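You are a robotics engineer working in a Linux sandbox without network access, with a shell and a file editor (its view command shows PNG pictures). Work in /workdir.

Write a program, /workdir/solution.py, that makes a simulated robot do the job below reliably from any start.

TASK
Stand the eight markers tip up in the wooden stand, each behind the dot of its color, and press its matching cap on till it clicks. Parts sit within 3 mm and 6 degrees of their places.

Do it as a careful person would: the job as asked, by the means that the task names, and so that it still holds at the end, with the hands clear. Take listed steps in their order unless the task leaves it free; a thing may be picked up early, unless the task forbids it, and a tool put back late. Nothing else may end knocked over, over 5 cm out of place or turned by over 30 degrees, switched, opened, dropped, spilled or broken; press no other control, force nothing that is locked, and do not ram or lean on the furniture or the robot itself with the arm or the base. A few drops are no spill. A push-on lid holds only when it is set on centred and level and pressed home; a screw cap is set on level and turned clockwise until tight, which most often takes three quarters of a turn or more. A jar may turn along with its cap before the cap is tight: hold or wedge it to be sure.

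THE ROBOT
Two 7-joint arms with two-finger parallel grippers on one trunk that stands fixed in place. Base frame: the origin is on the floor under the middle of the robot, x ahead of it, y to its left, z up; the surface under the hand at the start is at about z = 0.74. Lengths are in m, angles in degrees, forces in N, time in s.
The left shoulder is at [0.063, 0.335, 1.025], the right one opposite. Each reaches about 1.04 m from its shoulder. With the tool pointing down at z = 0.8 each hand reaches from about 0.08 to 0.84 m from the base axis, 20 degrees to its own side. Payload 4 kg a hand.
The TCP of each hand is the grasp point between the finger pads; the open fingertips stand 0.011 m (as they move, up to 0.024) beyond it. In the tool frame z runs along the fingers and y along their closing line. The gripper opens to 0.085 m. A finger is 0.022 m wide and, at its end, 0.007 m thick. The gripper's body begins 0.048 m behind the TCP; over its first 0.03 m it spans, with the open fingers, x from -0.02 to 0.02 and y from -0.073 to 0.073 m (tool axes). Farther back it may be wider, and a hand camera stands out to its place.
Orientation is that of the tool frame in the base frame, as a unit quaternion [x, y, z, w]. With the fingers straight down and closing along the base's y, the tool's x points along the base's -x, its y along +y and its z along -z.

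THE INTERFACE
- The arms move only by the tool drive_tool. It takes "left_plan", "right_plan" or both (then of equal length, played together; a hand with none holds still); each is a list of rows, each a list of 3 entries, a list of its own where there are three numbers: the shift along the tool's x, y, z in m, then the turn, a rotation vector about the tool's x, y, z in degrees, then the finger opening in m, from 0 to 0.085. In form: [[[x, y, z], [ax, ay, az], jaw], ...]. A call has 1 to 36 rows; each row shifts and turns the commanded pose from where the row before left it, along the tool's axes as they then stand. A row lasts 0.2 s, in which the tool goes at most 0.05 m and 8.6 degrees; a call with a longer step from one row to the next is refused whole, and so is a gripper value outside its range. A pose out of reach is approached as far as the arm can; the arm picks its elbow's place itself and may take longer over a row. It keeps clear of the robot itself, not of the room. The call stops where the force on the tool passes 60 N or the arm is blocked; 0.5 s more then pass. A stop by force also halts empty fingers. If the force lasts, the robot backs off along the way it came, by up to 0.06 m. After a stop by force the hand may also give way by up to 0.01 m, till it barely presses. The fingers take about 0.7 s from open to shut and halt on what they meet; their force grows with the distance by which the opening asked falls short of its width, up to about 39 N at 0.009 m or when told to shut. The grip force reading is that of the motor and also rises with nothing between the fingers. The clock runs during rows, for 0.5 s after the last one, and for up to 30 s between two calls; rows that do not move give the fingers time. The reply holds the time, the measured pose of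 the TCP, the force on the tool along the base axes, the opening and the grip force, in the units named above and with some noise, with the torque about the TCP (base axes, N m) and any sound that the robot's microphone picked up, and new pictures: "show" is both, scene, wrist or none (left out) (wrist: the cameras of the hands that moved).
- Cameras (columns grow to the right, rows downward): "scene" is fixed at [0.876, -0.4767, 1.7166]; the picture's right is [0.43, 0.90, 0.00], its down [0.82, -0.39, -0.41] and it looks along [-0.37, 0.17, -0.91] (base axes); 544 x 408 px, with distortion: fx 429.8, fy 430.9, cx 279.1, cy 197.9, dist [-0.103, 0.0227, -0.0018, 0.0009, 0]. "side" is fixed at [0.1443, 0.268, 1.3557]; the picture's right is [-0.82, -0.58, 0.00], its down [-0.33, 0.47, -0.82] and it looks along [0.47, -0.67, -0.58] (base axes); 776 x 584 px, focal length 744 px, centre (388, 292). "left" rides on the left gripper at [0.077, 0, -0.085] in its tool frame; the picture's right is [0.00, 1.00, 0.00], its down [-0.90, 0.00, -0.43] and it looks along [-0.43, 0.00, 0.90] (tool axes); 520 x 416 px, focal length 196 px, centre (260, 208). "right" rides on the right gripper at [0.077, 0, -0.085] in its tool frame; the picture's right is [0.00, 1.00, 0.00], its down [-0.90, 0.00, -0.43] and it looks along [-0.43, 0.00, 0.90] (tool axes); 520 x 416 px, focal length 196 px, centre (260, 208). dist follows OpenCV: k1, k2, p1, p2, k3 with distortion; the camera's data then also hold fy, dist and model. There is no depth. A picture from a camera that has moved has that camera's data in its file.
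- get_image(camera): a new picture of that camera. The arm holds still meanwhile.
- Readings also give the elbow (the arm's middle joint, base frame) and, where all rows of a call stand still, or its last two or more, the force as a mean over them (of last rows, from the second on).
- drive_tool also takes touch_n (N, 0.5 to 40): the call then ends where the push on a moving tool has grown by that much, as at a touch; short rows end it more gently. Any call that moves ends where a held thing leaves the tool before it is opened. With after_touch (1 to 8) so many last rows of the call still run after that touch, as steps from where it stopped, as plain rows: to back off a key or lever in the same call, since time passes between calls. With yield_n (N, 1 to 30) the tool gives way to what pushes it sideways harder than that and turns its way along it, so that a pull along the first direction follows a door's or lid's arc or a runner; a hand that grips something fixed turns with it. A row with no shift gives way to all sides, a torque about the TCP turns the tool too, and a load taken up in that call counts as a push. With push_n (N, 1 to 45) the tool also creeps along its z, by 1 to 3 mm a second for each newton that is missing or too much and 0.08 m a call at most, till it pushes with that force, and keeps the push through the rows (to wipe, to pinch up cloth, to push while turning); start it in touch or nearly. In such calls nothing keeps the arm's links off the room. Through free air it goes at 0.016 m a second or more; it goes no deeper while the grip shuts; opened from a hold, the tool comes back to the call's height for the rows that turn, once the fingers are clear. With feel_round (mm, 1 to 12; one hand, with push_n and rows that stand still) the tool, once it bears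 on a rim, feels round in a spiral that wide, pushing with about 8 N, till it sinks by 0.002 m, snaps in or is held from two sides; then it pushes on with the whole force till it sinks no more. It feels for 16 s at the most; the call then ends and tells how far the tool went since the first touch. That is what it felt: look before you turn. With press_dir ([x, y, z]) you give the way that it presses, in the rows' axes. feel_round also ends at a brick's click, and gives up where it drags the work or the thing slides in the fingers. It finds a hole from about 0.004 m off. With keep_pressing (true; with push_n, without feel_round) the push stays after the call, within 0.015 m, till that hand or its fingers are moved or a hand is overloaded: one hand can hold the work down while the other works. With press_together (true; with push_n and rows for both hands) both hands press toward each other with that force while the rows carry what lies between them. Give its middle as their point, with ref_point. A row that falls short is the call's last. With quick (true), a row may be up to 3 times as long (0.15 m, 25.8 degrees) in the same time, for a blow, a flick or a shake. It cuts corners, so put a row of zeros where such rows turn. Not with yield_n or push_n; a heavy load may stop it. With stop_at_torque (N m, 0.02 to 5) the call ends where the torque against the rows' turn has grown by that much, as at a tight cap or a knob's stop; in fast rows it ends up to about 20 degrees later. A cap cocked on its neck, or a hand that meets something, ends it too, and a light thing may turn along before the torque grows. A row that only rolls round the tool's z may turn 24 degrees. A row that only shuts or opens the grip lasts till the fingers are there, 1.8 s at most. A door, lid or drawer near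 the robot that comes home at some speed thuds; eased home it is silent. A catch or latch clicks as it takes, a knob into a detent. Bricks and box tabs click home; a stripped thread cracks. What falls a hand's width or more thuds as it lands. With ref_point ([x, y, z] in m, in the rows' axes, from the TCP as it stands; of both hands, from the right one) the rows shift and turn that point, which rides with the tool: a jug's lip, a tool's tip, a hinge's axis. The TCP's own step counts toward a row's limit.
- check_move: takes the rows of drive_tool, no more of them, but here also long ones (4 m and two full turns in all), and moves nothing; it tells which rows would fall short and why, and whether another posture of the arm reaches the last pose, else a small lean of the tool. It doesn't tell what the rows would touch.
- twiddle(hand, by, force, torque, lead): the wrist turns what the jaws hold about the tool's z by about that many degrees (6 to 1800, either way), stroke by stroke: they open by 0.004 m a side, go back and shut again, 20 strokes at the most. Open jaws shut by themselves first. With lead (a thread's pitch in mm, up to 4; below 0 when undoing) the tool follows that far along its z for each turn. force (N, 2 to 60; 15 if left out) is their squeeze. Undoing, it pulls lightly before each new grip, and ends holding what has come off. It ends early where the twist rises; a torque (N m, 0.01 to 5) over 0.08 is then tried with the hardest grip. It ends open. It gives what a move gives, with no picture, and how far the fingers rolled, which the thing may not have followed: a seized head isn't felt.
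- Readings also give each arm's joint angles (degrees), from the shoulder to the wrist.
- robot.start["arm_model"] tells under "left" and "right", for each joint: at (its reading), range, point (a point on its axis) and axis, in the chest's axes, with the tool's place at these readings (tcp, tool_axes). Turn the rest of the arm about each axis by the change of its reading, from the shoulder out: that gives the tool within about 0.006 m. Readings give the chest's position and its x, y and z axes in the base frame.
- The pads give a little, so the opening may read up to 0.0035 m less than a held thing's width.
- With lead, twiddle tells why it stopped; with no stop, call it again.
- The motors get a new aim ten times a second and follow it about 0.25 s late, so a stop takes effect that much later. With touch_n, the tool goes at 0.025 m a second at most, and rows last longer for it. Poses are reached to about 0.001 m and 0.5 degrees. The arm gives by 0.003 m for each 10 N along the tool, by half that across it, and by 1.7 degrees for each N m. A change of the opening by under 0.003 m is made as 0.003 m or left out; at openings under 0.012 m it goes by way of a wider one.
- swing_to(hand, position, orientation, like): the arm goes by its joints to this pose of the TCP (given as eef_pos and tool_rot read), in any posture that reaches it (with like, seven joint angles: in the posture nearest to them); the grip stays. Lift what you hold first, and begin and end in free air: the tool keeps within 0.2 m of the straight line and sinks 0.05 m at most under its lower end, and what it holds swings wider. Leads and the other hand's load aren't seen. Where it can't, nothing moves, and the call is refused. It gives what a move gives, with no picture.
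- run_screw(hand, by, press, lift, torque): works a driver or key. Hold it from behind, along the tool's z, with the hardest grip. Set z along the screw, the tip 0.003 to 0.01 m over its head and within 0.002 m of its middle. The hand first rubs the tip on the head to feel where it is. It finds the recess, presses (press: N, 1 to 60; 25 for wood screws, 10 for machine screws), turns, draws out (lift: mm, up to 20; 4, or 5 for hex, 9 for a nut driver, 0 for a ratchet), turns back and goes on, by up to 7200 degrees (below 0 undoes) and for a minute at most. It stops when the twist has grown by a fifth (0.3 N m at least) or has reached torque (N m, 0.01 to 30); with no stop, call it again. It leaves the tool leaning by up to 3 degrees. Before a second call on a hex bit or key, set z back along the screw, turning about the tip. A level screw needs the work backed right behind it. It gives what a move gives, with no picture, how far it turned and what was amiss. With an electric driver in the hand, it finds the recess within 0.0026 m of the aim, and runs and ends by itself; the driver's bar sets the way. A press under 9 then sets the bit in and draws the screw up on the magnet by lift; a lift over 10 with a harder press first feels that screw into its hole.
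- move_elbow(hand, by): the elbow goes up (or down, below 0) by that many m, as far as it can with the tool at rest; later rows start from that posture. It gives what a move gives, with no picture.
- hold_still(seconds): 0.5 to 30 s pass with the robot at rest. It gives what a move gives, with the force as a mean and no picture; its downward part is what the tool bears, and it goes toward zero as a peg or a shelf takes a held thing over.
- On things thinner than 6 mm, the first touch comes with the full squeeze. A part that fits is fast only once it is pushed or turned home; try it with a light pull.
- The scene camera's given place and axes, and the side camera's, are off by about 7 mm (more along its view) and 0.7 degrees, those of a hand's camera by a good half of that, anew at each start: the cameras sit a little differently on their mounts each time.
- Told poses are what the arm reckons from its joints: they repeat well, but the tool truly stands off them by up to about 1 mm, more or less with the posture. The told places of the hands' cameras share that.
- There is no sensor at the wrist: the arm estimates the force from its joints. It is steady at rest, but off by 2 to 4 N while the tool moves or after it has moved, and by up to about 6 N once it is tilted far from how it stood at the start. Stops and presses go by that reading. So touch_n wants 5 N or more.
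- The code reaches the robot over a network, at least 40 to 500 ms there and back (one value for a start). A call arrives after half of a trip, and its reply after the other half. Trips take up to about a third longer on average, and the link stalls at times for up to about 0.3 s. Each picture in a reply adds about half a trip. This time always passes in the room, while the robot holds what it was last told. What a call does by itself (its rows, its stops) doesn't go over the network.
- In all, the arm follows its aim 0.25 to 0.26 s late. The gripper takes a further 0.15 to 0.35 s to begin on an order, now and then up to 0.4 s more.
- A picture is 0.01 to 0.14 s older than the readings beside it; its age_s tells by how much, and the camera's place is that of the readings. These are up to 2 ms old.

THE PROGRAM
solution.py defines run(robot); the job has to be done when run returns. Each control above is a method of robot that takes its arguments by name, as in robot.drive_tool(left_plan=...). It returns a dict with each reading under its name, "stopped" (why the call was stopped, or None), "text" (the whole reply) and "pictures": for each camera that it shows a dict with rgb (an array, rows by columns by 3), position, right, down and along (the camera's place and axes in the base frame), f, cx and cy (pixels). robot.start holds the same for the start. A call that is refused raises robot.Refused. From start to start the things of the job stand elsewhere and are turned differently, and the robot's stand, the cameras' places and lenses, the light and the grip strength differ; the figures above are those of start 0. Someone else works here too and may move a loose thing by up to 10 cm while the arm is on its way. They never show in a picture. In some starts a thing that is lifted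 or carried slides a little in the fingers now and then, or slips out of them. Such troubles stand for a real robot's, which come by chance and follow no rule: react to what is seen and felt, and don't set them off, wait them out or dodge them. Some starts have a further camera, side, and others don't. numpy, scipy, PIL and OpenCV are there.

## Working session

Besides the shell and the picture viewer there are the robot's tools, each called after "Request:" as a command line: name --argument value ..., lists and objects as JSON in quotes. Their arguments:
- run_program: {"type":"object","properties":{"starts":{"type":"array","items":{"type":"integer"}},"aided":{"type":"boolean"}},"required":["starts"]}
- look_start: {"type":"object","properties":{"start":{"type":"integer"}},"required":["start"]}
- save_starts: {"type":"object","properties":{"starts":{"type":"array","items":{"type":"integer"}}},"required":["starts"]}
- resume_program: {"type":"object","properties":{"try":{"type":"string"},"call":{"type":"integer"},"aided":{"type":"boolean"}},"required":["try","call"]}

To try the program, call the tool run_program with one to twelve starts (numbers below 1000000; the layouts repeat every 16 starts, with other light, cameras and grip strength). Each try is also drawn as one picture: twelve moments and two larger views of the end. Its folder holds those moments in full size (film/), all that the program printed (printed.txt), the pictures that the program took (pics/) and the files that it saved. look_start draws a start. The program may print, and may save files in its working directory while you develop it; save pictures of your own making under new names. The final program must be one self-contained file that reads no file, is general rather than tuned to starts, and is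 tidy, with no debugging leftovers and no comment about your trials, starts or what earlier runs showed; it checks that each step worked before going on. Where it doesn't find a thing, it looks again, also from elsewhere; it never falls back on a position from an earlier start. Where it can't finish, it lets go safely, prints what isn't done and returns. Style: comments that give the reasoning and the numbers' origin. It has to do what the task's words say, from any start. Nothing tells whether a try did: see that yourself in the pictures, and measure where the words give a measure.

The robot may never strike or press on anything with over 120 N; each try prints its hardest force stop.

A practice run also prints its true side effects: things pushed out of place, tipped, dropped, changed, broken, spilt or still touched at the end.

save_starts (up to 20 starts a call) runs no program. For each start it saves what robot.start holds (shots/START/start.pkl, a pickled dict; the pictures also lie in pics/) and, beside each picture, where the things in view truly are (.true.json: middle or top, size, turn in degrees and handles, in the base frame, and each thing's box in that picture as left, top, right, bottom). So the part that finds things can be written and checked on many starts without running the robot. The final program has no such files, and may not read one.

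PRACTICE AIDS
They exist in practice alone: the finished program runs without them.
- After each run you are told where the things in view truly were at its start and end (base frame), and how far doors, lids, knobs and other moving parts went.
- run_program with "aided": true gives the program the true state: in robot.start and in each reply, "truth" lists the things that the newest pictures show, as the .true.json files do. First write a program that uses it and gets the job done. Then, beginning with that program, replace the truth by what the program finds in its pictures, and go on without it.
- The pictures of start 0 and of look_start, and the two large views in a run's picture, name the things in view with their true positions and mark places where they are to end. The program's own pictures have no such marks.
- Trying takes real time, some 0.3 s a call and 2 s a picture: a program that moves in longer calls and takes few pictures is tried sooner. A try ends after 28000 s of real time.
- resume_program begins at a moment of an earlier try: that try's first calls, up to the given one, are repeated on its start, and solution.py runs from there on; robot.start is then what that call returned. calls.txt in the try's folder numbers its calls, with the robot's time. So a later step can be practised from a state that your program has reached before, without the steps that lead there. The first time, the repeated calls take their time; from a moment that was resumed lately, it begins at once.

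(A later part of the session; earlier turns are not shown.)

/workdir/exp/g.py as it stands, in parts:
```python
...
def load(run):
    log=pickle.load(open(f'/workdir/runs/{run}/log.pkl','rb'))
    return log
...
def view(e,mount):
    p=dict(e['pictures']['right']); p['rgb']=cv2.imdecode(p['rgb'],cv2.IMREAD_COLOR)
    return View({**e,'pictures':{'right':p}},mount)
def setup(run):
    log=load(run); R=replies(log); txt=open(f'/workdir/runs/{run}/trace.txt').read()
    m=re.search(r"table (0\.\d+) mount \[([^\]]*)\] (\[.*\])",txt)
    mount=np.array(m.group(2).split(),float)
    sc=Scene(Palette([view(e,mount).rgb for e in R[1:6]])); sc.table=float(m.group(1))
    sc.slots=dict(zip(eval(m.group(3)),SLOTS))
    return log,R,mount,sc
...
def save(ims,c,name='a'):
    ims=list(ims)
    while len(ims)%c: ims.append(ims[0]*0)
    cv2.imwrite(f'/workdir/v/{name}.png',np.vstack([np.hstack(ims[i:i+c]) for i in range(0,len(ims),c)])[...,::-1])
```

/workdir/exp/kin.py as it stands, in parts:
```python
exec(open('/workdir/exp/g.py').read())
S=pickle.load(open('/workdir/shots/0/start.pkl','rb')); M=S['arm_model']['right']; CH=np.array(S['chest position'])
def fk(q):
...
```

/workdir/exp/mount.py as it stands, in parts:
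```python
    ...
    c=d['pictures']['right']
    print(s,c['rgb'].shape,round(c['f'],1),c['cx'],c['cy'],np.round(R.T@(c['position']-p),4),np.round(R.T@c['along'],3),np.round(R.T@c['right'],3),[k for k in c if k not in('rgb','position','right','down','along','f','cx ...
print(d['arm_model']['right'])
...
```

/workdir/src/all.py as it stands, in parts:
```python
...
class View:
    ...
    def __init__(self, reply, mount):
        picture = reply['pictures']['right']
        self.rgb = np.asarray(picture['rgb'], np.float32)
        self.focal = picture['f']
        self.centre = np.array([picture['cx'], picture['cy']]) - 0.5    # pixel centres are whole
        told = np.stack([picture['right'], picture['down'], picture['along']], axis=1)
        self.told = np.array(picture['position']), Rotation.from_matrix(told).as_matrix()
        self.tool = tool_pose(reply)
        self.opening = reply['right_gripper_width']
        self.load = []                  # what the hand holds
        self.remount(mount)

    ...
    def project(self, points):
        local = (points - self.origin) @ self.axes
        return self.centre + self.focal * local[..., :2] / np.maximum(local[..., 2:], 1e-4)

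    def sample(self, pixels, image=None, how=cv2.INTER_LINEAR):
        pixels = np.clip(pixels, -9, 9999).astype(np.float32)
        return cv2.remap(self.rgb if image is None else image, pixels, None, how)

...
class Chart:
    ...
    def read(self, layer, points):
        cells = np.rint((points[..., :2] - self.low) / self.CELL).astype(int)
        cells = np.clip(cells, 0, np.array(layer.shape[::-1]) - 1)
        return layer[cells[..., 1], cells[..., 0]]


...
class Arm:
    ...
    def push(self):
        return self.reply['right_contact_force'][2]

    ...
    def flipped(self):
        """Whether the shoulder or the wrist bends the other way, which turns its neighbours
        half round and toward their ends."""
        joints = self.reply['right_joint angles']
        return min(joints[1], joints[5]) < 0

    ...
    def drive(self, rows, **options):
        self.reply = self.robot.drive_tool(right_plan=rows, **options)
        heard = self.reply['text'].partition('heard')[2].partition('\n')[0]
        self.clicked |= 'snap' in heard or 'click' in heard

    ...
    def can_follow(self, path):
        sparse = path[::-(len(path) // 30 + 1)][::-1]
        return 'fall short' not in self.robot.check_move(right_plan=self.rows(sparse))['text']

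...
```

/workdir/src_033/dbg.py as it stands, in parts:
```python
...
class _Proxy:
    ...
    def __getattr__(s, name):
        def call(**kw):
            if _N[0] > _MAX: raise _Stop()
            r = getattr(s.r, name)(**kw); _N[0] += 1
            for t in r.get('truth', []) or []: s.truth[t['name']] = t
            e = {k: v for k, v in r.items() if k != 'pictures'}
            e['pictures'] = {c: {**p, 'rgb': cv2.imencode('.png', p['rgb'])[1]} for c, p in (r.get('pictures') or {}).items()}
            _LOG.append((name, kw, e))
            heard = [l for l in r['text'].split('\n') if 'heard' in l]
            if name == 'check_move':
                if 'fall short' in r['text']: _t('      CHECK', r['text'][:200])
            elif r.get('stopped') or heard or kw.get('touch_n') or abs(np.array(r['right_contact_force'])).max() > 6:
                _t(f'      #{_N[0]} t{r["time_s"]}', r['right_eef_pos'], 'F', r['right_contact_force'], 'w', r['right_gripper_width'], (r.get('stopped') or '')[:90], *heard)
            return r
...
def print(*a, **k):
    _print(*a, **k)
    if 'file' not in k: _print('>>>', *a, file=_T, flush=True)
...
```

View /workdir/v/a.png

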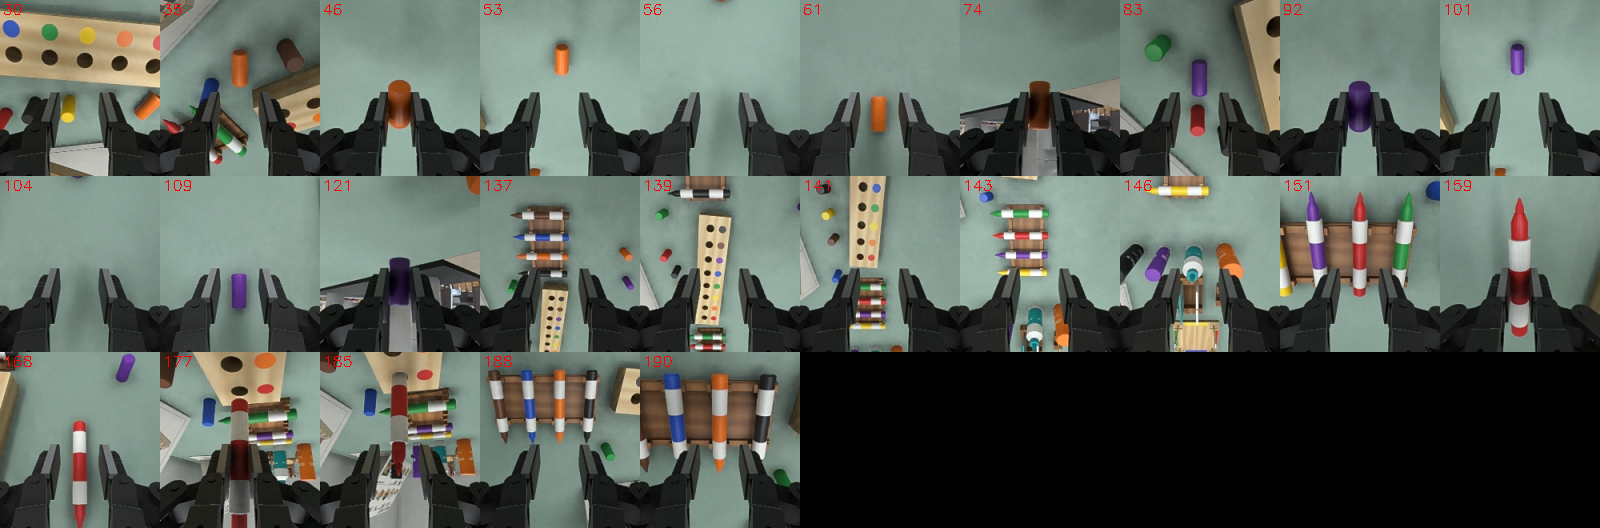

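Request:
run_program --starts '[210,214,218]'

```text
start 210: the program ran to its end; ended at 1037 s after 623 calls; force stops 0; side effects: none; picture: runs/034_start210/film.png
truly, at the start (base frame, m): marker stand middle [0.574, -0.372, 0.756], turned -95.0 degrees; red marker middle [0.593, -0.108, 0.76], turned -90.0 degrees; orange marker middle [0.593, -0.611, 0.76], turned -90.0 degrees; yellow marker middle [0.593, -0.014, 0.76], turned -90.0 degrees; green marker middle [0.593, -0.155, 0.76], turned -90.0 degrees; blue marker middle [0.593, -0.658, 0.76], turned -90.0 degrees; purple marker middle [0.593, -0.061, 0.76], turned -90.0 degrees; brown marker middle [0.593, -0.705, 0.76], turned -90.0 degrees; black marker middle [0.593, -0.564, 0.76], turned -90.0 degrees; red marker cap middle [0.676, -0.43, 0.759], turned -93.0 degrees; orange marker cap middle [0.659, -0.232, 0.749], turned -33.0 degrees; yellow marker cap middle [0.655, -0.338, 0.759], turned -98.0 degrees; green marker cap middle [0.671, -0.524, 0.759], turned -84.0 degrees; blue marker cap middle [0.655, -0.187, 0.759], turned -92.0 degrees; purple marker cap middle [0.652, -0.474, 0.749], turned -116.0 degrees; brown marker cap middle [0.651, -0.283, 0.759], turned -91.0 degrees
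truly, at the end (base frame, m): marker stand middle [0.574, -0.372, 0.756], turned -95.0 degrees; red marker middle [0.593, -0.247, 0.807], turned -71.0 degrees; orange marker middle [0.59, -0.283, 0.807], turned -19.0 degrees; yellow marker middle [0.587, -0.319, 0.807], turned -18.0 degrees; green marker middle [0.584, -0.355, 0.807], turned -63.0 degrees; blue marker middle [0.581, -0.391, 0.807], turned -33.0 degrees; purple marker middle [0.578, -0.426, 0.807], turned -87.0 degrees; brown marker middle [0.574, -0.462, 0.807], turned -33.0 degrees; black marker middle [0.572, -0.498, 0.807], turned -34.0 degrees; red marker cap middle [0.593, -0.247, 0.86], turned -108.0 degrees; orange marker cap middle [0.59, -0.283, 0.86], turned -74.0 degrees; yellow marker cap middle [0.587, -0.319, 0.86], turned 128.0 degrees; green marker cap middle [0.584, -0.355, 0.86], turned -100.0 degrees; blue marker cap middle [0.581, -0.391, 0.86], turned -107.0 degrees; purple marker cap middle [0.578, -0.426, 0.86], turned -62.0 degrees; brown marker cap middle [0.574, -0.462, 0.86], turned 179.0 degrees
purple marker: it is not as it was
All eight markers stand, with their caps on.
calls [623, 119] real 965 cpu 34

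start 214: the program ran to its end; ended at 2462 s after 1227 calls; force stops 0; side effects: none; picture: runs/034_start214/film.png
truly, at the start (base frame, m): marker stand middle [0.576, -0.339, 0.756], turned -90.0 degrees; red marker middle [0.593, -0.108, 0.76], turned -90.0 degrees; orange marker middle [0.593, -0.611, 0.76], turned -90.0 degrees; yellow marker middle [0.593, -0.014, 0.76], turned -90.0 degrees; green marker middle [0.593, -0.155, 0.76], turned -90.0 degrees; blue marker middle [0.593, -0.658, 0.76], turned -90.0 degrees; purple marker middle [0.593, -0.061, 0.76], turned -90.0 degrees; brown marker middle [0.593, -0.705, 0.76], turned -90.0 degrees; black marker middle [0.593, -0.564, 0.76], turned -90.0 degrees; red marker cap middle [0.684, -0.434, 0.749], turned -45.0 degrees; orange marker cap middle [0.662, -0.247, 0.759], turned -101.0 degrees; yellow marker cap middle [0.711, -0.383, 0.759], turned -110.0 degrees; green marker cap middle [0.611, -0.521, 0.749], turned 174.0 degrees; blue marker cap middle [0.682, -0.158, 0.759], turned -116.0 degrees; purple marker cap middle [0.664, -0.509, 0.759], turned -121.0 degrees; brown marker cap middle [0.705, -0.34, 0.759], turned -118.0 degrees
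truly, at the end (base frame, m): marker stand middle [0.577, -0.339, 0.756], turned -90.0 degrees; red marker middle [0.584, -0.213, 0.807], turned -16.0 degrees; orange marker middle [0.584, -0.249, 0.807], turned -71.0 degrees; yellow marker middle [0.584, -0.285, 0.807], turned -47.0 degrees; green marker middle [0.593, -0.155, 0.76], turned -90.0 degrees; blue marker middle [0.585, -0.357, 0.807], turned 107.0 degrees; purple marker middle [0.585, -0.393, 0.807], turned -38.0 degrees; brown marker middle [0.586, -0.429, 0.807], turned -33.0 degrees; black marker middle [0.585, -0.465, 0.807], turned -32.0 degrees; red marker cap middle [0.584, -0.213, 0.86], turned -63.0 degrees; orange marker cap middle [0.584, -0.249, 0.86], turned -101.0 degrees; yellow marker cap middle [0.584, -0.285, 0.86], turned -136.0 degrees; green marker cap middle [0.611, -0.521, 0.749], turned 174.0 degrees; blue marker cap middle [0.585, -0.357, 0.86], turned -74.0 degrees; purple marker cap middle [0.585, -0.393, 0.86], turned -121.0 degrees; brown marker cap middle [0.586, -0.429, 0.86], turned -117.0 degrees
green cap: no room for the hand
green cap: no room for the hand
green cap: no room for the hand
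green cap: the arm fell short
green cap: no room for the hand
green cap: no room for the hand
green cap: the arm fell short
green cap: no room for the hand
green cap: no room for the hand
orange marker: it is not as it was
green marker: the fingers shut on nothing
green marker: the fingers shut on nothing
green marker: the fingers shut on nothing
green marker: the fingers shut on nothing
green marker: the fingers shut on nothing
green marker: the fingers shut on nothing
green marker: the fingers shut on nothing
green marker: the fingers shut on nothing
green marker: the fingers shut on nothing
blue marker: the blue marker slipped out
green marker: the fingers shut on nothing
green marker: the fingers shut on nothing
green marker: the fingers shut on nothing
green marker: the fingers shut on nothing
green marker: the fingers shut on nothing
green marker: the fingers shut on nothing
green marker: the fingers shut on nothing
green marker: the fingers shut on nothing
green marker: the fingers shut on nothing
green marker: the fingers shut on nothing
green marker: the fingers shut on nothing
green marker: the fingers shut on nothing
green marker: the fingers shut on nothing
green marker: the fingers shut on nothing
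green marker: the fingers shut on nothing
green marker: the arm fell short
green marker: the fingers shut on nothing
green marker: the fingers shut on nothing
Not done: the green marker is not in its place; the green cap is not in its place
calls [1227, 326] real 1952 cpu 85

start 218: the program ran to its end; ended at 1211 s after 631 calls; force stops 0; side effects: none; picture: runs/034_start218/film.png
truly, at the start (base frame, m): marker stand middle [0.519, -0.375, 0.756], turned -75.0 degrees; red marker middle [0.593, -0.108, 0.76], turned -90.0 degrees; orange marker middle [0.593, -0.611, 0.76], turned -90.0 degrees; yellow marker middle [0.593, -0.014, 0.76], turned -90.0 degrees; green marker middle [0.593, -0.155, 0.76], turned -90.0 degrees; blue marker middle [0.593, -0.658, 0.76], turned -90.0 degrees; purple marker middle [0.593, -0.061, 0.76], turned -90.0 degrees; brown marker middle [0.593, -0.705, 0.76], turned -90.0 degrees; black marker middle [0.593, -0.564, 0.76], turned -90.0 degrees; red marker cap middle [0.622, -0.329, 0.759], turned -91.0 degrees; orange marker cap middle [0.727, -0.217, 0.759], turned -89.0 degrees; yellow marker cap middle [0.72, -0.393, 0.749], turned 172.0 degrees; green marker cap middle [0.64, -0.423, 0.759], turned -119.0 degrees; blue marker cap middle [0.7, -0.169, 0.749], turned 143.0 degrees; purple marker cap middle [0.714, -0.447, 0.759], turned -110.0 degrees; brown marker cap middle [0.697, -0.282, 0.759], turned -105.0 degrees
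truly, at the end (base frame, m): marker stand middle [0.52, -0.374, 0.756], turned -75.0 degrees; red marker middle [0.495, -0.25, 0.807], turned -12.0 degrees; orange marker middle [0.504, -0.285, 0.807], turned -48.0 degrees; yellow marker middle [0.514, -0.32, 0.807], turned -21.0 degrees; green marker middle [0.523, -0.354, 0.807], turned -47.0 degrees; blue marker middle [0.532, -0.39, 0.807], turned -35.0 degrees; purple marker middle [0.541, -0.425, 0.807], turned -37.0 degrees; brown marker middle [0.55, -0.459, 0.807], turned -32.0 degrees; black marker middle [0.559, -0.495, 0.807], turned -41.0 degrees; red marker cap middle [0.495, -0.25, 0.86], turned -106.0 degrees; orange marker cap middle [0.504, -0.285, 0.86], turned -89.0 degrees; yellow marker cap middle [0.514, -0.32, 0.86], turned -29.0 degrees; green marker cap middle [0.523, -0.354, 0.86], turned -120.0 degrees; blue marker cap middle [0.532, -0.39, 0.86], turned -60.0 degrees; purple marker cap middle [0.541, -0.425, 0.86], turned -115.0 degrees; brown marker cap middle [0.55, -0.459, 0.86], turned -92.0 degrees
yellow cap: it is not as it was
yellow cap: it is not as it was
All eight markers stand, with their caps on.
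calls [631, 124] real 1089 cpu 34
```

```bash
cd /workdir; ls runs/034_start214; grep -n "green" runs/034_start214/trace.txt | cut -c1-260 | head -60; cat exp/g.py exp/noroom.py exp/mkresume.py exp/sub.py
```

```text
calls.txt
film
film.png
log.pkl
pics
printed.txt
solution.py
trace.txt
16:   find -> <green marker [ 591.5 -154.5  759.8] [ 1.     0.002 -0.008] q0.87>  [View1,View2,View3,View4][marker,green]
32:   find -> <green cap [ 610.3 -520.6  748.8] [-0.995  0.105  0.   ] q0.92>  [View1,View2,View3,View4][cap,green]
45:   read_table -> None [(array([ 0.7494, -0.18  ,  0.7398]), array([ 0.7614, -0.6   ,  0.7398]))] table 0.7398428861118791 mount [-0.0058  0.0017  0.0079 -0.0046  0.0026 -0.003 ] ['black', 'brown', 'purple', 'blue', 'green', 'yellow', 'orange', 'red']
82:take #59 [cap,green]
83:>>> green cap: no room for the hand
85:take #60 [cap,green]
86:>>> green cap: no room for the hand
88:take #61 [cap,green]
89:>>> green cap: no room for the hand
92:>>> green cap: the arm fell short
94:take #65 [cap,green]
95:>>> green cap: no room for the hand
97:take #66 [cap,green]
98:>>> green cap: no room for the hand
101:>>> green cap: the arm fell short
103:take #70 [cap,green]
104:>>> green cap: no room for the hand
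106:take #71 [cap,green]
107:>>> green cap: no room for the hand
222:take #187 [marker,green]
226:   find -> <green marker [ 591.9 -154.7  759.4] [ 1.    -0.001 -0.002] q0.91>  [View38][marker,green]
229:   find -> <green marker [ 593.1 -154.7  760.5] [ 1.    -0.001  0.   ] q0.85>  [View39][marker,green]
232:>>> green marker: the fingers shut on nothing
234:search #199 [marker,green]
246:   is_seated [cap,green] [View40,View41] -> False <green cap [ 583.9 -320.3  847. ] [ 0.    -0.001  1.   ] q0.02>
247:   is_seated [marker,green] [View40,View41] -> False <green marker [ 583.9 -320.2  796.1] [ 0.002 -0.002  1.   ] q0.04>
263:   find -> <green marker [ 592.3 -154.5  759.6] [ 1.    -0.    -0.006] q0.88>  [View42,View43,View44,View45][marker,green]
274:   find -> <green cap [ 611.4 -520.9  748.8] [-0.994  0.107  0.   ] q0.96>  [View42,View43,View44,View45][cap,green]
283:   read_table -> None [(array([ 0.7442, -0.196 ,  0.7398]), array([ 0.7622, -0.6   ,  0.7398]))] table 0.7398428861118791 mount [-0.0058  0.0017  0.0079 -0.0046  0.0026 -0.003 ] ['black', 'brown', 'purple', 'blue', 'green', 'yellow', 'orange', 'red']
284:take #214 [marker,green]
288:   find -> <green marker [ 592.3 -154.7  759.5] [ 1.    -0.001 -0.002] q0.90>  [View47][marker,green]
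291:   find -> <green marker [ 593.6 -154.8  760.9] [ 1.    -0.001  0.003] q0.86>  [View48][marker,green]
294:>>> green marker: the fingers shut on nothing
296:search #226 [marker,green]
308:   is_seated [cap,green] [View49,View50] -> False <green cap [ 583.9 -320.5  848. ] [ 0.001 -0.     1.   ] q0.02>
309:   is_seated [marker,green] [View49,View50] -> False <green marker [ 583.9 -320.5  796.4] [0. 0. 1.] q0.05>
325:   find -> <green marker [ 592.8 -154.4  760.2] [ 1.  0. -0.] q0.86>  [View51,View52,View53,View54][marker,green]
336:   find -> <green cap [ 611.6 -521.   748.8] [-0.995  0.098  0.   ] q0.94>  [View51,View52,View53,View54][cap,green]
345:   read_table -> None [(array([ 0.7446, -0.182 ,  0.7398]), array([ 0.7606, -0.598 ,  0.7398]))] table 0.7398428861118791 mount [-0.0058  0.0017  0.0079 -0.0046  0.0026 -0.003 ] ['black', 'brown', 'purple', 'blue', 'green', 'yellow', 'orange', 'red']
346:take #241 [marker,green]
350:   find -> <green marker [ 593.4 -154.5  761.1] [ 1.    -0.     0.004] q0.88>  [View56][marker,green]
353:   find -> <green marker [ 594.2 -154.9  761.4] [ 1.    -0.002  0.008] q0.86>  [View57][marker,green]
356:>>> green marker: the fingers shut on nothing
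365:   find -> <green marker [ 592.6 -154.3  760.1] [ 1.    -0.001  0.001] q0.91>  [View58,View59,View60,View61][marker,green]
376:   find -> <green cap [ 611.5 -520.9  748.8] [-0.994  0.105  0.   ] q0.92>  [View58,View59,View60,View61][cap,green]
385:   read_table -> None [(array([ 0.7485, -0.18  ,  0.7398]), array([ 0.7605, -0.598 ,  0.7398]))] table 0.7398428861118791 mount [-0.0058  0.0017  0.0079 -0.0046  0.0026 -0.003 ] ['black', 'brown', 'purple', 'blue', 'green', 'yellow', 'orange', 'red']
386:take #263 [marker,green]
390:   find -> <green marker [ 592.1 -154.9  760. ] [ 1.    -0.001 -0.003] q0.94>  [View63][marker,green]
393:   find -> <green marker [ 592.4 -155.1  759.9] [ 1.    -0.001 -0.   ] q0.95>  [View64][marker,green]
396:>>> green marker: the fingers shut on nothing
398:search #275 [marker,green]
410:   is_seated [cap,green] [View65,View66] -> False <green cap [ 584.  -320.4  849.5] [ 0. -0.  1.] q0.02>
411:   is_seated [marker,green] [View65,View66] -> False <green marker [ 583.9 -320.5  796.5] [-0.002 -0.002  1.   ] q0.04>
427:   find -> <green marker [ 591.6 -154.8  759.8] [ 1.    -0.003  0.004] q0.80>  [View67,View68,View69,View70][marker,green]
437:   find -> <green cap [ 611.6 -520.7  748.8] [-0.994  0.111  0.   ] q0.85>  [View67,View68,View69,View70][cap,green]
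446:   read_table -> None [(array([ 0.7454, -0.184 ,  0.7398]), array([ 0.7594, -0.57  ,  0.7398]))] table 0.7398428861118791 mount [-0.0058  0.0017  0.0079 -0.0046  0.0026 -0.003 ] ['black', 'brown', 'purple', 'blue', 'green', 'yellow', 'orange', 'red']
447:take #290 [marker,green]
451:   find -> <green marker [ 592.7 -154.8  760.7] [1.    0.001 0.001] q0.90>  [View72][marker,green]
454:   find -> <green marker [ 593.3 -155.   761.4] [ 1.    -0.001  0.006] q0.90>  [View73][marker,green]
457:>>> green marker: the fingers shut on nothing
# harness for logs of the debug build: views numbered as in trace.txt
import pickle,sys,time,cv2,numpy as np,re
np.set_printoptions(linewidth=200,suppress=True,precision=3)
exec(open('/workdir/src/all.py').read())
def load(run):
    log=pickle.load(open(f'/workdir/runs/{run}/log.pkl','rb'))
    return log
def replies(log):
    out=[None]
    for name,kw,e in log:
        if kw.get('show')=='wrist' and 'right' in e['pictures']: out.append(e)
    return out
def view(e,mount):
    p=dict(e['pictures']['right']); p['rgb']=cv2.imdecode(p['rgb'],cv2.IMREAD_COLOR)
    return View({**e,'pictures':{'right':p}},mount)
def setup(run):
    log=load(run); R=replies(log); txt=open(f'/workdir/runs/{run}/trace.txt').read()
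    m=re.search(r"table (0\.\d+) mount \[([^\]]*)\] (\[.*\])",txt)
    mount=np.array(m.group(2).split(),float)
    sc=Scene(Palette([view(e,mount).rgb for e in R[1:6]])); sc.table=float(m.group(1))
    sc.slots=dict(zip(eval(m.group(3)),SLOTS))
    return log,R,mount,sc
def T(s):
    m=re.match(r'<(\w+) (\w+) \[([^\]]*)\] \[([^\]]*)\]',s)
    return Thing(m.group(2),m.group(1),np.array(m.group(3).split(),float)/1e3,unit(np.array(m.group(4).split(),float)))
def draw(view,things,pal,scale=1,covers=()):
    im=np.clip(view.rgb*pal.gain,0,255); mask=view.clear(covers)
    im=im*(0.6+0.4*mask[...,None])
    im=cv2.resize(im.astype(np.uint8),None,fx=scale,fy=scale,interpolation=cv2.INTER_CUBIC)
    for t in things:
        P,n,off,su=find_edges(t,view,mask,pal,2)
        for p,o,s in zip(view.project(P),off,su):
            cv2.circle(im,np.rint((p+.5)*scale-.5).astype(int).tolist(),1 if scale>1 else 0,(0,255,255) if abs(o)<1 and s>.5 else (255,0,255),-1)
    return im
def save(ims,c,name='a'):
    ims=list(ims)
    while len(ims)%c: ims.append(ims[0]*0)
    cv2.imwrite(f'/workdir/v/{name}.png',np.vstack([np.hstack(ims[i:i+c]) for i in range(0,len(ims),c)])[...,::-1])
# rebuilds the scene at the first 'no room' of each part and tries the current planner
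exec(open('/workdir/exp/g.py').read())
import glob
for run in [r[5:] for g in sys.argv[1:] for r in sorted(glob.glob('runs/'+g))]:
    txt=open(f'/workdir/runs/{run}/trace.txt').read()
    if 'no room' not in txt: continue
    log,R,mount,sc=setup(run); done=set(); sv=None; step=''
    for l in txt.split('\n'):
        if re.match('take|put_down|set_in',l): step=l[:4]
        m=re.match(r'\s+find_stand -> (<.*?>)',l)
        if m: sc.stand=T(m.group(1))
        m=re.match(r'\s+is_seated \[(\w+),(\w+)\] \[(.*?)\] -> (\w+)',l)
        if m and m.group(4)=='True': sc.placed.add(m.group(1,2)); sc.loose.pop(m.group(1,2),None)
        m=re.match(r'\s+find -> (<.*?>).*\[(View.*?)\]\[(\w+),(\w+)\]',l)
        if m:
            sc.loose[m.group(3,4)]=T(m.group(1)); ns=list(map(int,re.findall(r'\d+',m.group(2))))
            if len(ns)==4: sv=ns[0]
        m=re.match(r'>>> (\w+) (\w+): no room',l)
        if m and m.group(2,1) not in done and step=='take':
            key=m.group(2,1); done.add(key); keep=dict(sc.loose)
            sc.read_table([view(R[n],mount) for n in range(sv,sv+5)],[]); sc.loose=keep
            j=Job.__new__(Job); j.scene=sc; j.setbacks=0; j.dice=np.random.default_rng(0); j.oriented=set(); j.held=None
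            j.arm=type('A',(),{'yaw':90})(); th=sc.loose[key]; room=sc.room(but=key); o=[]; t0=time.time()
            for op in OPEN,AJAR:
                r=j.rank(j.grip_options(th),room,op); o.append(r and (round(r[0][0],1),round(r[0][2].yaw),r[0][2].lean,r[0][2].tilt,round(r[0][2].along*1e3),round(room.clearance(r[0][1][0],op)*1e3,1)))
            print(run[4:],*key,(th.pos*1e3).round(),th.axis.round(1),'stand',(sc.stand.pos[:2]*1e3).round(),*[tuple(map(float,x)) for x in o],round(time.time()-t0,1))
# python3 exp/mkresume.py RUN CALL  -> builds solution.py that goes on with the job from that call
exec(open('/workdir/exp/g.py').read())
import os,base64
run,call=sys.argv[1],int(sys.argv[2]); log,R,mount,sc=setup(run); yaw=90; strangers=None
for l in open(f'/workdir/runs/{run}/trace.txt'):
    m=re.match(r'\w+ #(\d+)',l)
    if m and int(m.group(1))>=call: break
    m=re.match(r'\s+find_stand -> (<.*?>)',l)
    if m: sc.stand=T(m.group(1))
    m=re.match(r'\s+is_seated \[(\w+),(\w+)\] \[(.*?)\] -> True',l)
    if m: sc.placed.add(m.group(1,2))
    m=re.match(r'\s+go P\(\[.*?\] \[\s*(\S+)',l)
    if m: yaw=float(m.group(1))
pics=base64.b64encode(pickle.dumps([e['pictures']['right']['rgb'].tobytes() for e in R[1:6]])).decode()
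open('/tmp/resume_tail.py','w').write(f'''
import base64
def _prepare(self):
    sc = self.scene; self.arm.jaw = OPEN; self.arm.yaw = {yaw}; self.mount = np.array({mount.tolist()})
    sc.palette = Palette([cv2.imdecode(np.frombuffer(b, np.uint8), 1).astype(np.float32) for b in pickle.loads(base64.b64decode("{pics}"))])
    sc.table = {sc.table}; sc.slots = dict(zip({list(sc.slots)}, SLOTS)); sc.placed = {sc.placed or 'set()'}
    sc.stand = Thing('stand', 'wood', np.array({sc.stand.pos.tolist()}), np.array({sc.stand.axis.tolist()}))
    for k in sc.placed: self.presses[k].append(True)
    self.survey_until(lambda: True)
Job.prepare = _prepare
_st0 = Job.see_through
Job.see_through = lambda self, step, key: None if step == self.ready_cap and self.scene.placed else _st0(self, step, key)
''')
os.system('./build.sh /tmp/resume_tail.py'); print(sc.placed)
def sub(f, old, new):
    p = f'/workdir/src/{f}.py'; s = open(p).read()
    assert s.count(old) == 1, (f, s.count(old), old[:60])
    open(p, 'w').write(s.replace(old, new))
```

```bash
cd /workdir && sed -n 80,108p runs/034_start214/trace.txt | cut -c1-260; sed -n 220,233p runs/034_start214/trace.txt | cut -c1-260; grep -A8 "take #.*marker,green" runs/034_start214/trace.txt | grep -E "choose|lower_to" | cut -c1-150 | head -60
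```

```text
   boxed_in <orange cap [ 661.  -246.4  758.8] [0. 0. 1.] q0.90> -> False 
   boxed_in <yellow cap [ 709.8 -382.8  758.8] [0. 0. 1.] q0.95> -> False 
take #59 [cap,green]
>>> green cap: no room for the hand
recover #59
take #60 [cap,green]
>>> green cap: no room for the hand
recover #60
take #61 [cap,green]
>>> green cap: no room for the hand
recover #61
survey_until #62 <function Job.recover.<locals>.<lambda> at 0x7fa5ce5968e0>
>>> green cap: the arm fell short
recover #64
take #65 [cap,green]
>>> green cap: no room for the hand
recover #65
take #66 [cap,green]
>>> green cap: no room for the hand
recover #66
survey_until #67 <function Job.recover.<locals>.<lambda> at 0x7fa5ce5968e0>
>>> green cap: the arm fell short
recover #69
take #70 [cap,green]
>>> green cap: no room for the hand
recover #70
take #71 [cap,green]
>>> green cap: no room for the hand
let_go #71
   find_stand -> <wood stand [ 576.1 -338.8  771.8] [1.    0.001 0.   ] q0.99>  [View37]
   is_seated [marker,yellow] [View37] -> True <yellow marker [ 583.8 -284.8  806.6] [0.006 0.004 1.   ] q0.71>
take #187 [marker,green]
   choose -> G(180,10,27) 
   go P([ 620.4 -154.5  917. ] [180.1  10.    0. ]) -> None J[31, 55, 41, 51, -33, 93, 0] t379.3
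   find_stand -> <wood stand [ 575.6 -338.2  771.5] [1.    0.005 0.   ] q0.99>  [View38]
   find -> <green marker [ 591.9 -154.7  759.4] [ 1.    -0.001 -0.002] q0.91>  [View38][marker,green]
   go P([ 620.8 -154.8  833.4] [180.  10.   0.]) -> None J[32, 60, 40, 57, -35, 84, 3] t382.8
   find_stand -> <wood stand [ 576.1 -338.   771.9] [1.    0.004 0.   ] q0.98>  [View39]
   find -> <green marker [ 593.1 -154.7  760.5] [ 1.    -0.001  0.   ] q0.85>  [View39][marker,green]
      #196 t390.2 [0.6226, -0.154, 0.7796] F [-1.3, 1.9, -0.6] w 0.0323 
   lower_to P([ 622.  -154.7  779.6] [179.9  10.    0. ]) -> 0.0000 
>>> green marker: the fingers shut on nothing
recover #198
   choose -> G(180,10,27) 
   choose -> G(180,10,27) 
   choose -> G(180,10,27) 
   choose -> G(180,0,-49) 
   choose -> G(180,0,27) 
   choose -> G(180,0,-49) 
   choose -> G(180,0,-49) 
   choose -> G(180,20,15) 
   choose -> G(180,-10,-49) 
   choose -> G(180,10,27) 
   choose -> G(180,10,27) 
   choose -> G(180,0,27) 
   choose -> G(180,0,27) 
   choose -> G(180,-10,-49) 
   choose -> G(180,10,27) 
   choose -> G(180,-10,-49) 
   choose -> G(180,0,27) 
   choose -> G(180,-10,-49) 
   choose -> G(180,10,27) 
   choose -> G(180,10,27) 
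   choose -> G(180,0,27) 
   choose -> G(180,-10,-49) 
   choose -> G(180,0,27) 
   choose -> G(180,20,15) 
   choose -> G(180,10,27) 
   choose -> G(180,0,27) 
```

```bash
cd /workdir && cat exp/pics.py; python3 exp/pics.py 034_start214 1 10 v/a.png 3 1 full; python3 exp/pics.py 034_start214 186 199 v/b.png 3 1 full
```

```text
# python3 exp/pics.py RUN LO HI OUT [cols] [scale] [full]  -> montage of a run's wrist pictures
import glob,cv2,numpy as np,os,sys
run,lo,hi,out=sys.argv[1],int(sys.argv[2]),int(sys.argv[3]),sys.argv[4]
cols=int(sys.argv[5]) if len(sys.argv)>5 else 8; sc=float(sys.argv[6]) if len(sys.argv)>6 else 1
n=lambda f:int(os.path.basename(f).split('_')[0])
ims=[]
for f in sorted(glob.glob(f'/workdir/runs/{run}/pics/*_right.png'),key=n):
    if lo<=n(f)<=hi:
        im=cv2.imread(f); im=im[:330] if len(sys.argv)>7 else im[110:330,160:360]
        im=cv2.resize(im,None,fx=sc,fy=sc,interpolation=cv2.INTER_AREA if sc<1 else cv2.INTER_CUBIC); cv2.putText(im,str(n(f)),(2,14),0,.5,(0,0,255),1); ims.append(im)
while len(ims)%cols: ims.append(ims[0]*0)
cv2.imwrite(out,np.vstack([np.hstack(ims[i:i+cols]) for i in range(0,len(ims),cols)])); print(len(ims))
3
3
```

View /workdir/v/a.png

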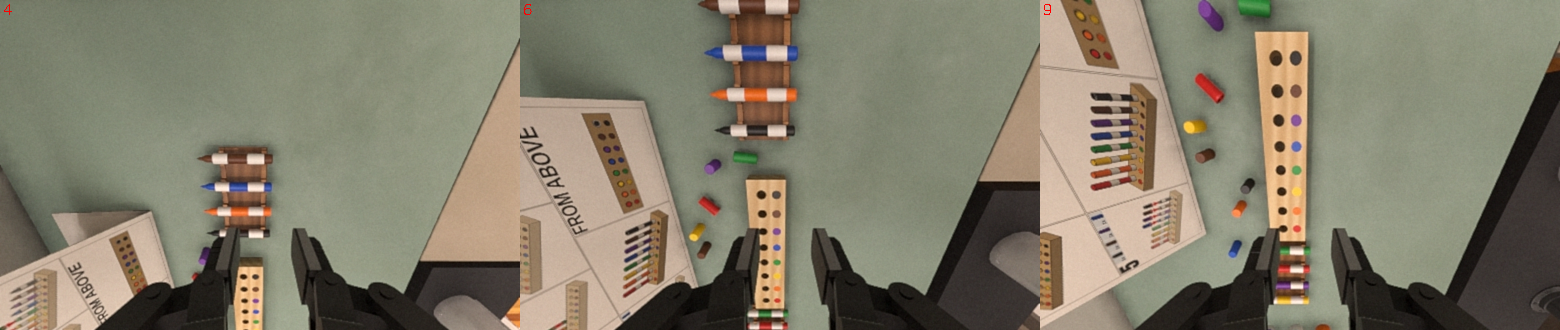

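View /workdir/v/b.png

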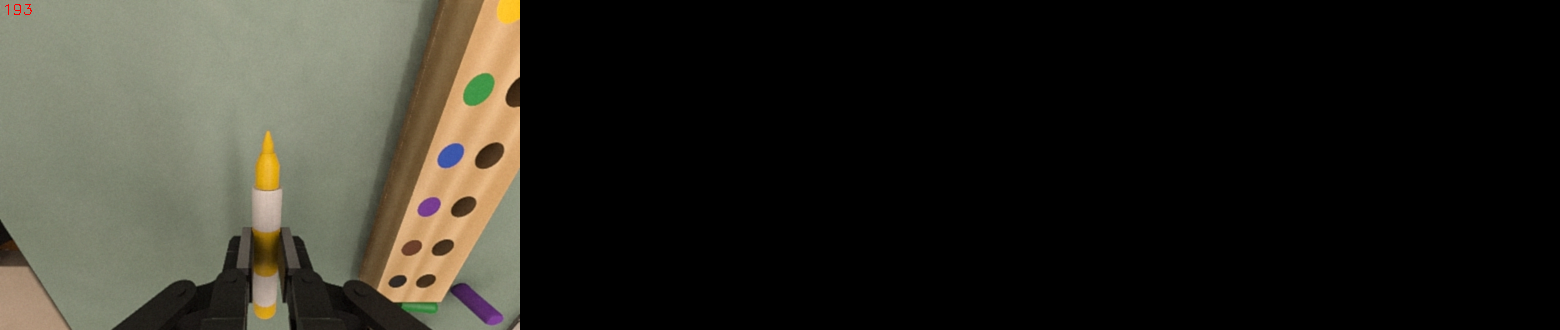

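```bash
cd /workdir && cat > exp/a1.py <<'E'
exec(open('/workdir/exp/g.py').read())
log,R,mount,sc=setup('034_start214')
for i in list(range(57,66))+list(range(193,200)):
    n,kw,e=log[i]; 
    print(i+1,n,len(kw.get('right_plan',[])),e.get('right_eef_pos'),e.get('right_gripper_width'),e.get('right_grasp_force'),e.get('right_contact_force'),e.get('right_joint angles'),e.get('stopped'), e['text'][:150].replace('\n','|') if n=='check_move' else '')
print([ (i+1,round(e['right_gripper_width']*1e3,1)) for i,(n,kw,e) in enumerate(log) if n=='drive_tool' and kw.get('right_plan')==[[[0,0,0],[0,0,0],0]] and not kw.get('show')])
ims=[]
for n in (38,39):
    v=view(R[n],mount); ims.append(cv2.resize(np.clip(v.rgb*sc.palette.gain,0,255).astype(np.uint8)[60:330,130:390],None,fx=3,fy=3,interpolation=cv2.INTER_CUBIC))
save(ims,2)
E
python3 exp/a1.py
```

```text
58 drive_tool 1 [0.4119, -0.6318, 0.7718] 0.032 0.1 [-0.4, 1.9, 0.0] [-40.7, 75.8, 5.4, 41.4, -6.4, 109.6, -0.8] None 
59 drive_tool 6 [0.4119, -0.6318, 0.8269] 0.032 0.0 [-1.9, 1.9, 0.6] [-40.6, 70.9, 5.4, 41.9, -6.2, 113.8, -0.9] None 
60 drive_tool 1 [0.4119, -0.6318, 0.8265] 0.032 0.1 [-1.8, 1.8, 0.8] [-40.6, 71.0, 5.4, 41.8, -6.2, 113.9, -0.9] None 
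61 drive_tool 1 [0.4119, -0.6318, 0.8266] 0.032 0.1 [-1.8, 1.8, 0.7] [-40.6, 71.0, 5.4, 41.8, -6.2, 113.9, -0.9] None 
62 drive_tool 1 [0.4119, -0.6318, 0.8265] 0.032 0.2 [-1.9, 1.8, 0.8] [-40.6, 71.0, 5.4, 41.8, -6.2, 113.9, -0.9] None 
63 drive_tool 25 [0.4123, -0.6324, 0.8708] 0.032 0.0 [0.4, 2.9, -0.8] [-42.1, 67.4, 0.5, 41.3, -2.8, 117.3, -3.2] None 
64 drive_tool 24 [0.413, -0.6335, 0.8764] 0.032 0.1 [-0.5, 1.7, 0.3] [-42.3, 66.7, 0.5, 41.3, -3.0, 117.4, -2.9] None 
65 drive_tool 1 [0.4131, -0.6336, 0.8766] 0.032 0.2 [-0.4, 1.7, 0.3] [-42.3, 66.7, 0.5, 41.3, -3.0, 117.4, -2.9] None 
66 drive_tool 1 [0.4131, -0.6335, 0.8766] 0.032 0.1 [-0.4, 1.7, 0.2] [-42.3, 66.7, 0.5, 41.3, -3.0, 117.4, -2.9] None 
194 drive_tool 1 [0.6217, -0.1555, 0.8086] 0.0323 0.0 [-0.1, 0.4, 0.9] [31.6, 61.6, 39.6, 58.8, -35.8, 80.5, 3.8] None 
195 drive_tool 1 [0.6213, -0.1547, 0.8098] 0.0323 0.1 [-1.7, 0.2, 1.7] [31.7, 61.4, 39.6, 58.9, -35.7, 80.6, 3.6] None 
196 drive_tool 10 [0.6226, -0.154, 0.7796] 0.0323 0.1 [-1.3, 1.9, -0.6] [31.3, 63.8, 38.6, 59.5, -36.5, 77.7, 3.6] None 
197 drive_tool 1 [0.6225, -0.1554, 0.7797] 0.0248 41.5 [-0.5, -1.1, 0.2] [31.3, 63.8, 38.7, 59.5, -36.5, 77.7, 3.6] None 
198 drive_tool 1 [0.6226, -0.154, 0.78] 0.0323 0.1 [-0.2, 1.1, 0.4] [31.4, 63.7, 38.7, 59.5, -36.5, 77.7, 3.6] None 
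199 drive_tool 5 [0.6222, -0.1548, 0.8257] 0.0323 0.2 [-0.8, -0.1, -0.6] [31.7, 60.5, 40.4, 57.8, -35.6, 82.5, 2.8] None 
200 drive_tool 36 [0.5504, -0.408, 0.9469] 0.0323 0.1 [0.5, 1.2, 1.7] [36.4, 49.3, 87.4, 97.7, -58.3, 77.9, -120.9] None 
[(29, 18.4), (50, 18.0), (78, 16.0), (96, 16.0), (115, 16.0), (136, 15.6), (157, 16.0), (174, 15.6), (197, 24.8), (224, 24.8), (251, 24.8), (273, 24.8), (298, 24.8), (325, 24.8), (345, 24.8), (371, 24.8), (398, 24.8), (408, 16.0), (425, 15.6), (451, 15.6), (471, 16.0), (494, 16.0), (511, 16.0), (534, 16.0), (552, 16.0), (573, 16.0), (591, 16.0), (614, 18.4), (640, 18.0), (666, 18.4), (694, 18.0), (723, 18.4), (749, 18.4), (776, 18.4), (805, 24.8), (831, 24.8), (858, 24.8), (880, 24.8), (905, 24.8), (932, 24.8), (952, 24.8), (977, 24.8), (1004, 24.8), (1034, 24.8), (1061, 24.8), (1088, 24.8), (1110, 24.8), (1137, 24.8), (1164, 24.8), (1193, 24.8), (1220, 24.8)]
```

View /workdir/v/a.png

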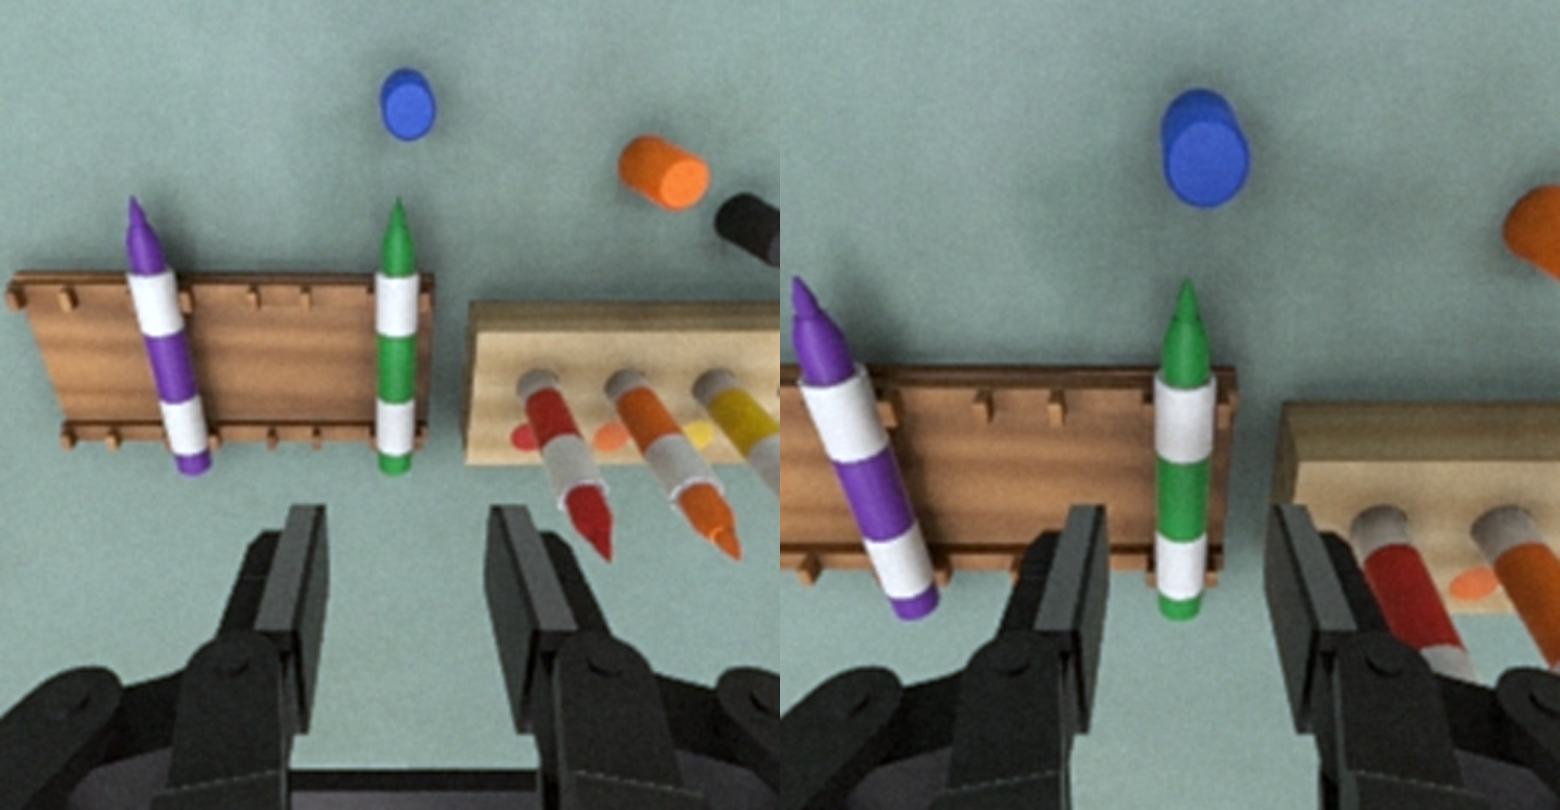

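```bash
cd /workdir
cat > exp/a2.py <<'E'
exec(open('/workdir/exp/g.py').read())
log,R,mount,sc=setup('034_start214')
print(pickle.load(open('/workdir/shots/0/start.pkl','rb'))['arm_model']['right'])
v=view(R[39],mount)
# rectify on the plane z=0.758 round the green marker
xs=np.arange(0.52,0.67,0.0002); ys=np.arange(-0.2,-0.04,0.0002)
ims=[]
for n in (38,39):
  v=view(R[n],mount)
  P=np.stack(np.meshgrid(xs,ys,[0.759]),-1)[:,:,0]
  im=np.clip(v.sample(v.project(P),how=cv2.INTER_CUBIC)*sc.palette.gain,0,255).astype(np.uint8).copy()
  for a in range(-60,61,10):
    c=int((0.593+a/1e3-xs[0])/0.0002); cv2.line(im,(c,0),(c,im.shape[0]),(255,255,0) if a else (255,0,0),1); cv2.putText(im,str(a),(c+2,14),0,.5,(255,0,0),1)
  ims.append(im)
save(ims,2)
E
python3 exp/a2.py; python3 exp/noroom.py 034_start214
```

```text
{'at': [27.55, 19.05, 56.77, 85.25, -15.92, 84.21, -150.63], 'range': [[-175.0, 175.0], [-126.0, 126.0], [-175.0, 175.0], [2.0, 145.0], [-175.0, 175.0], [-117.0, 117.0], [-175.0, 175.0]], 'point': [[0.06, -0.33, -0.1284], [0.0625, -0.3348, 0.0], [0.1263, -0.3087, 0.1989], [0.19, -0.2715, 0.396], [0.3736, -0.3677, 0.3734], [0.4656, -0.4192, 0.3628], [0.4658, -0.4192, 0.1954]], 'axis': [[0.0, 0.0, 1.0], [-0.4626, 0.8866, 0.0], [-0.2893, -0.151, -0.9452], [0.4475, 0.8516, -0.273], [-0.8672, 0.4878, 0.0999], [0.4903, 0.8716, -0.0001], [-0.0008, 0.0006, 1.0]], 'slides': [False, False, False, False, False, False, False], 'tcp': [0.4659, -0.4193, 0.0533], 'tool_axes': [[-1.0, -0.0003, -0.0008], [-0.0003, 1.0, -0.0006], [0.0008, -0.0006, -1.0]]}
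start214 cap green [ 610. -521.  749.] [-1.   0.1  0. ] stand [ 576. -337.] () (5.3, 174.0, -10.0, 0.0, 0.0, 3.8) 0.2
```

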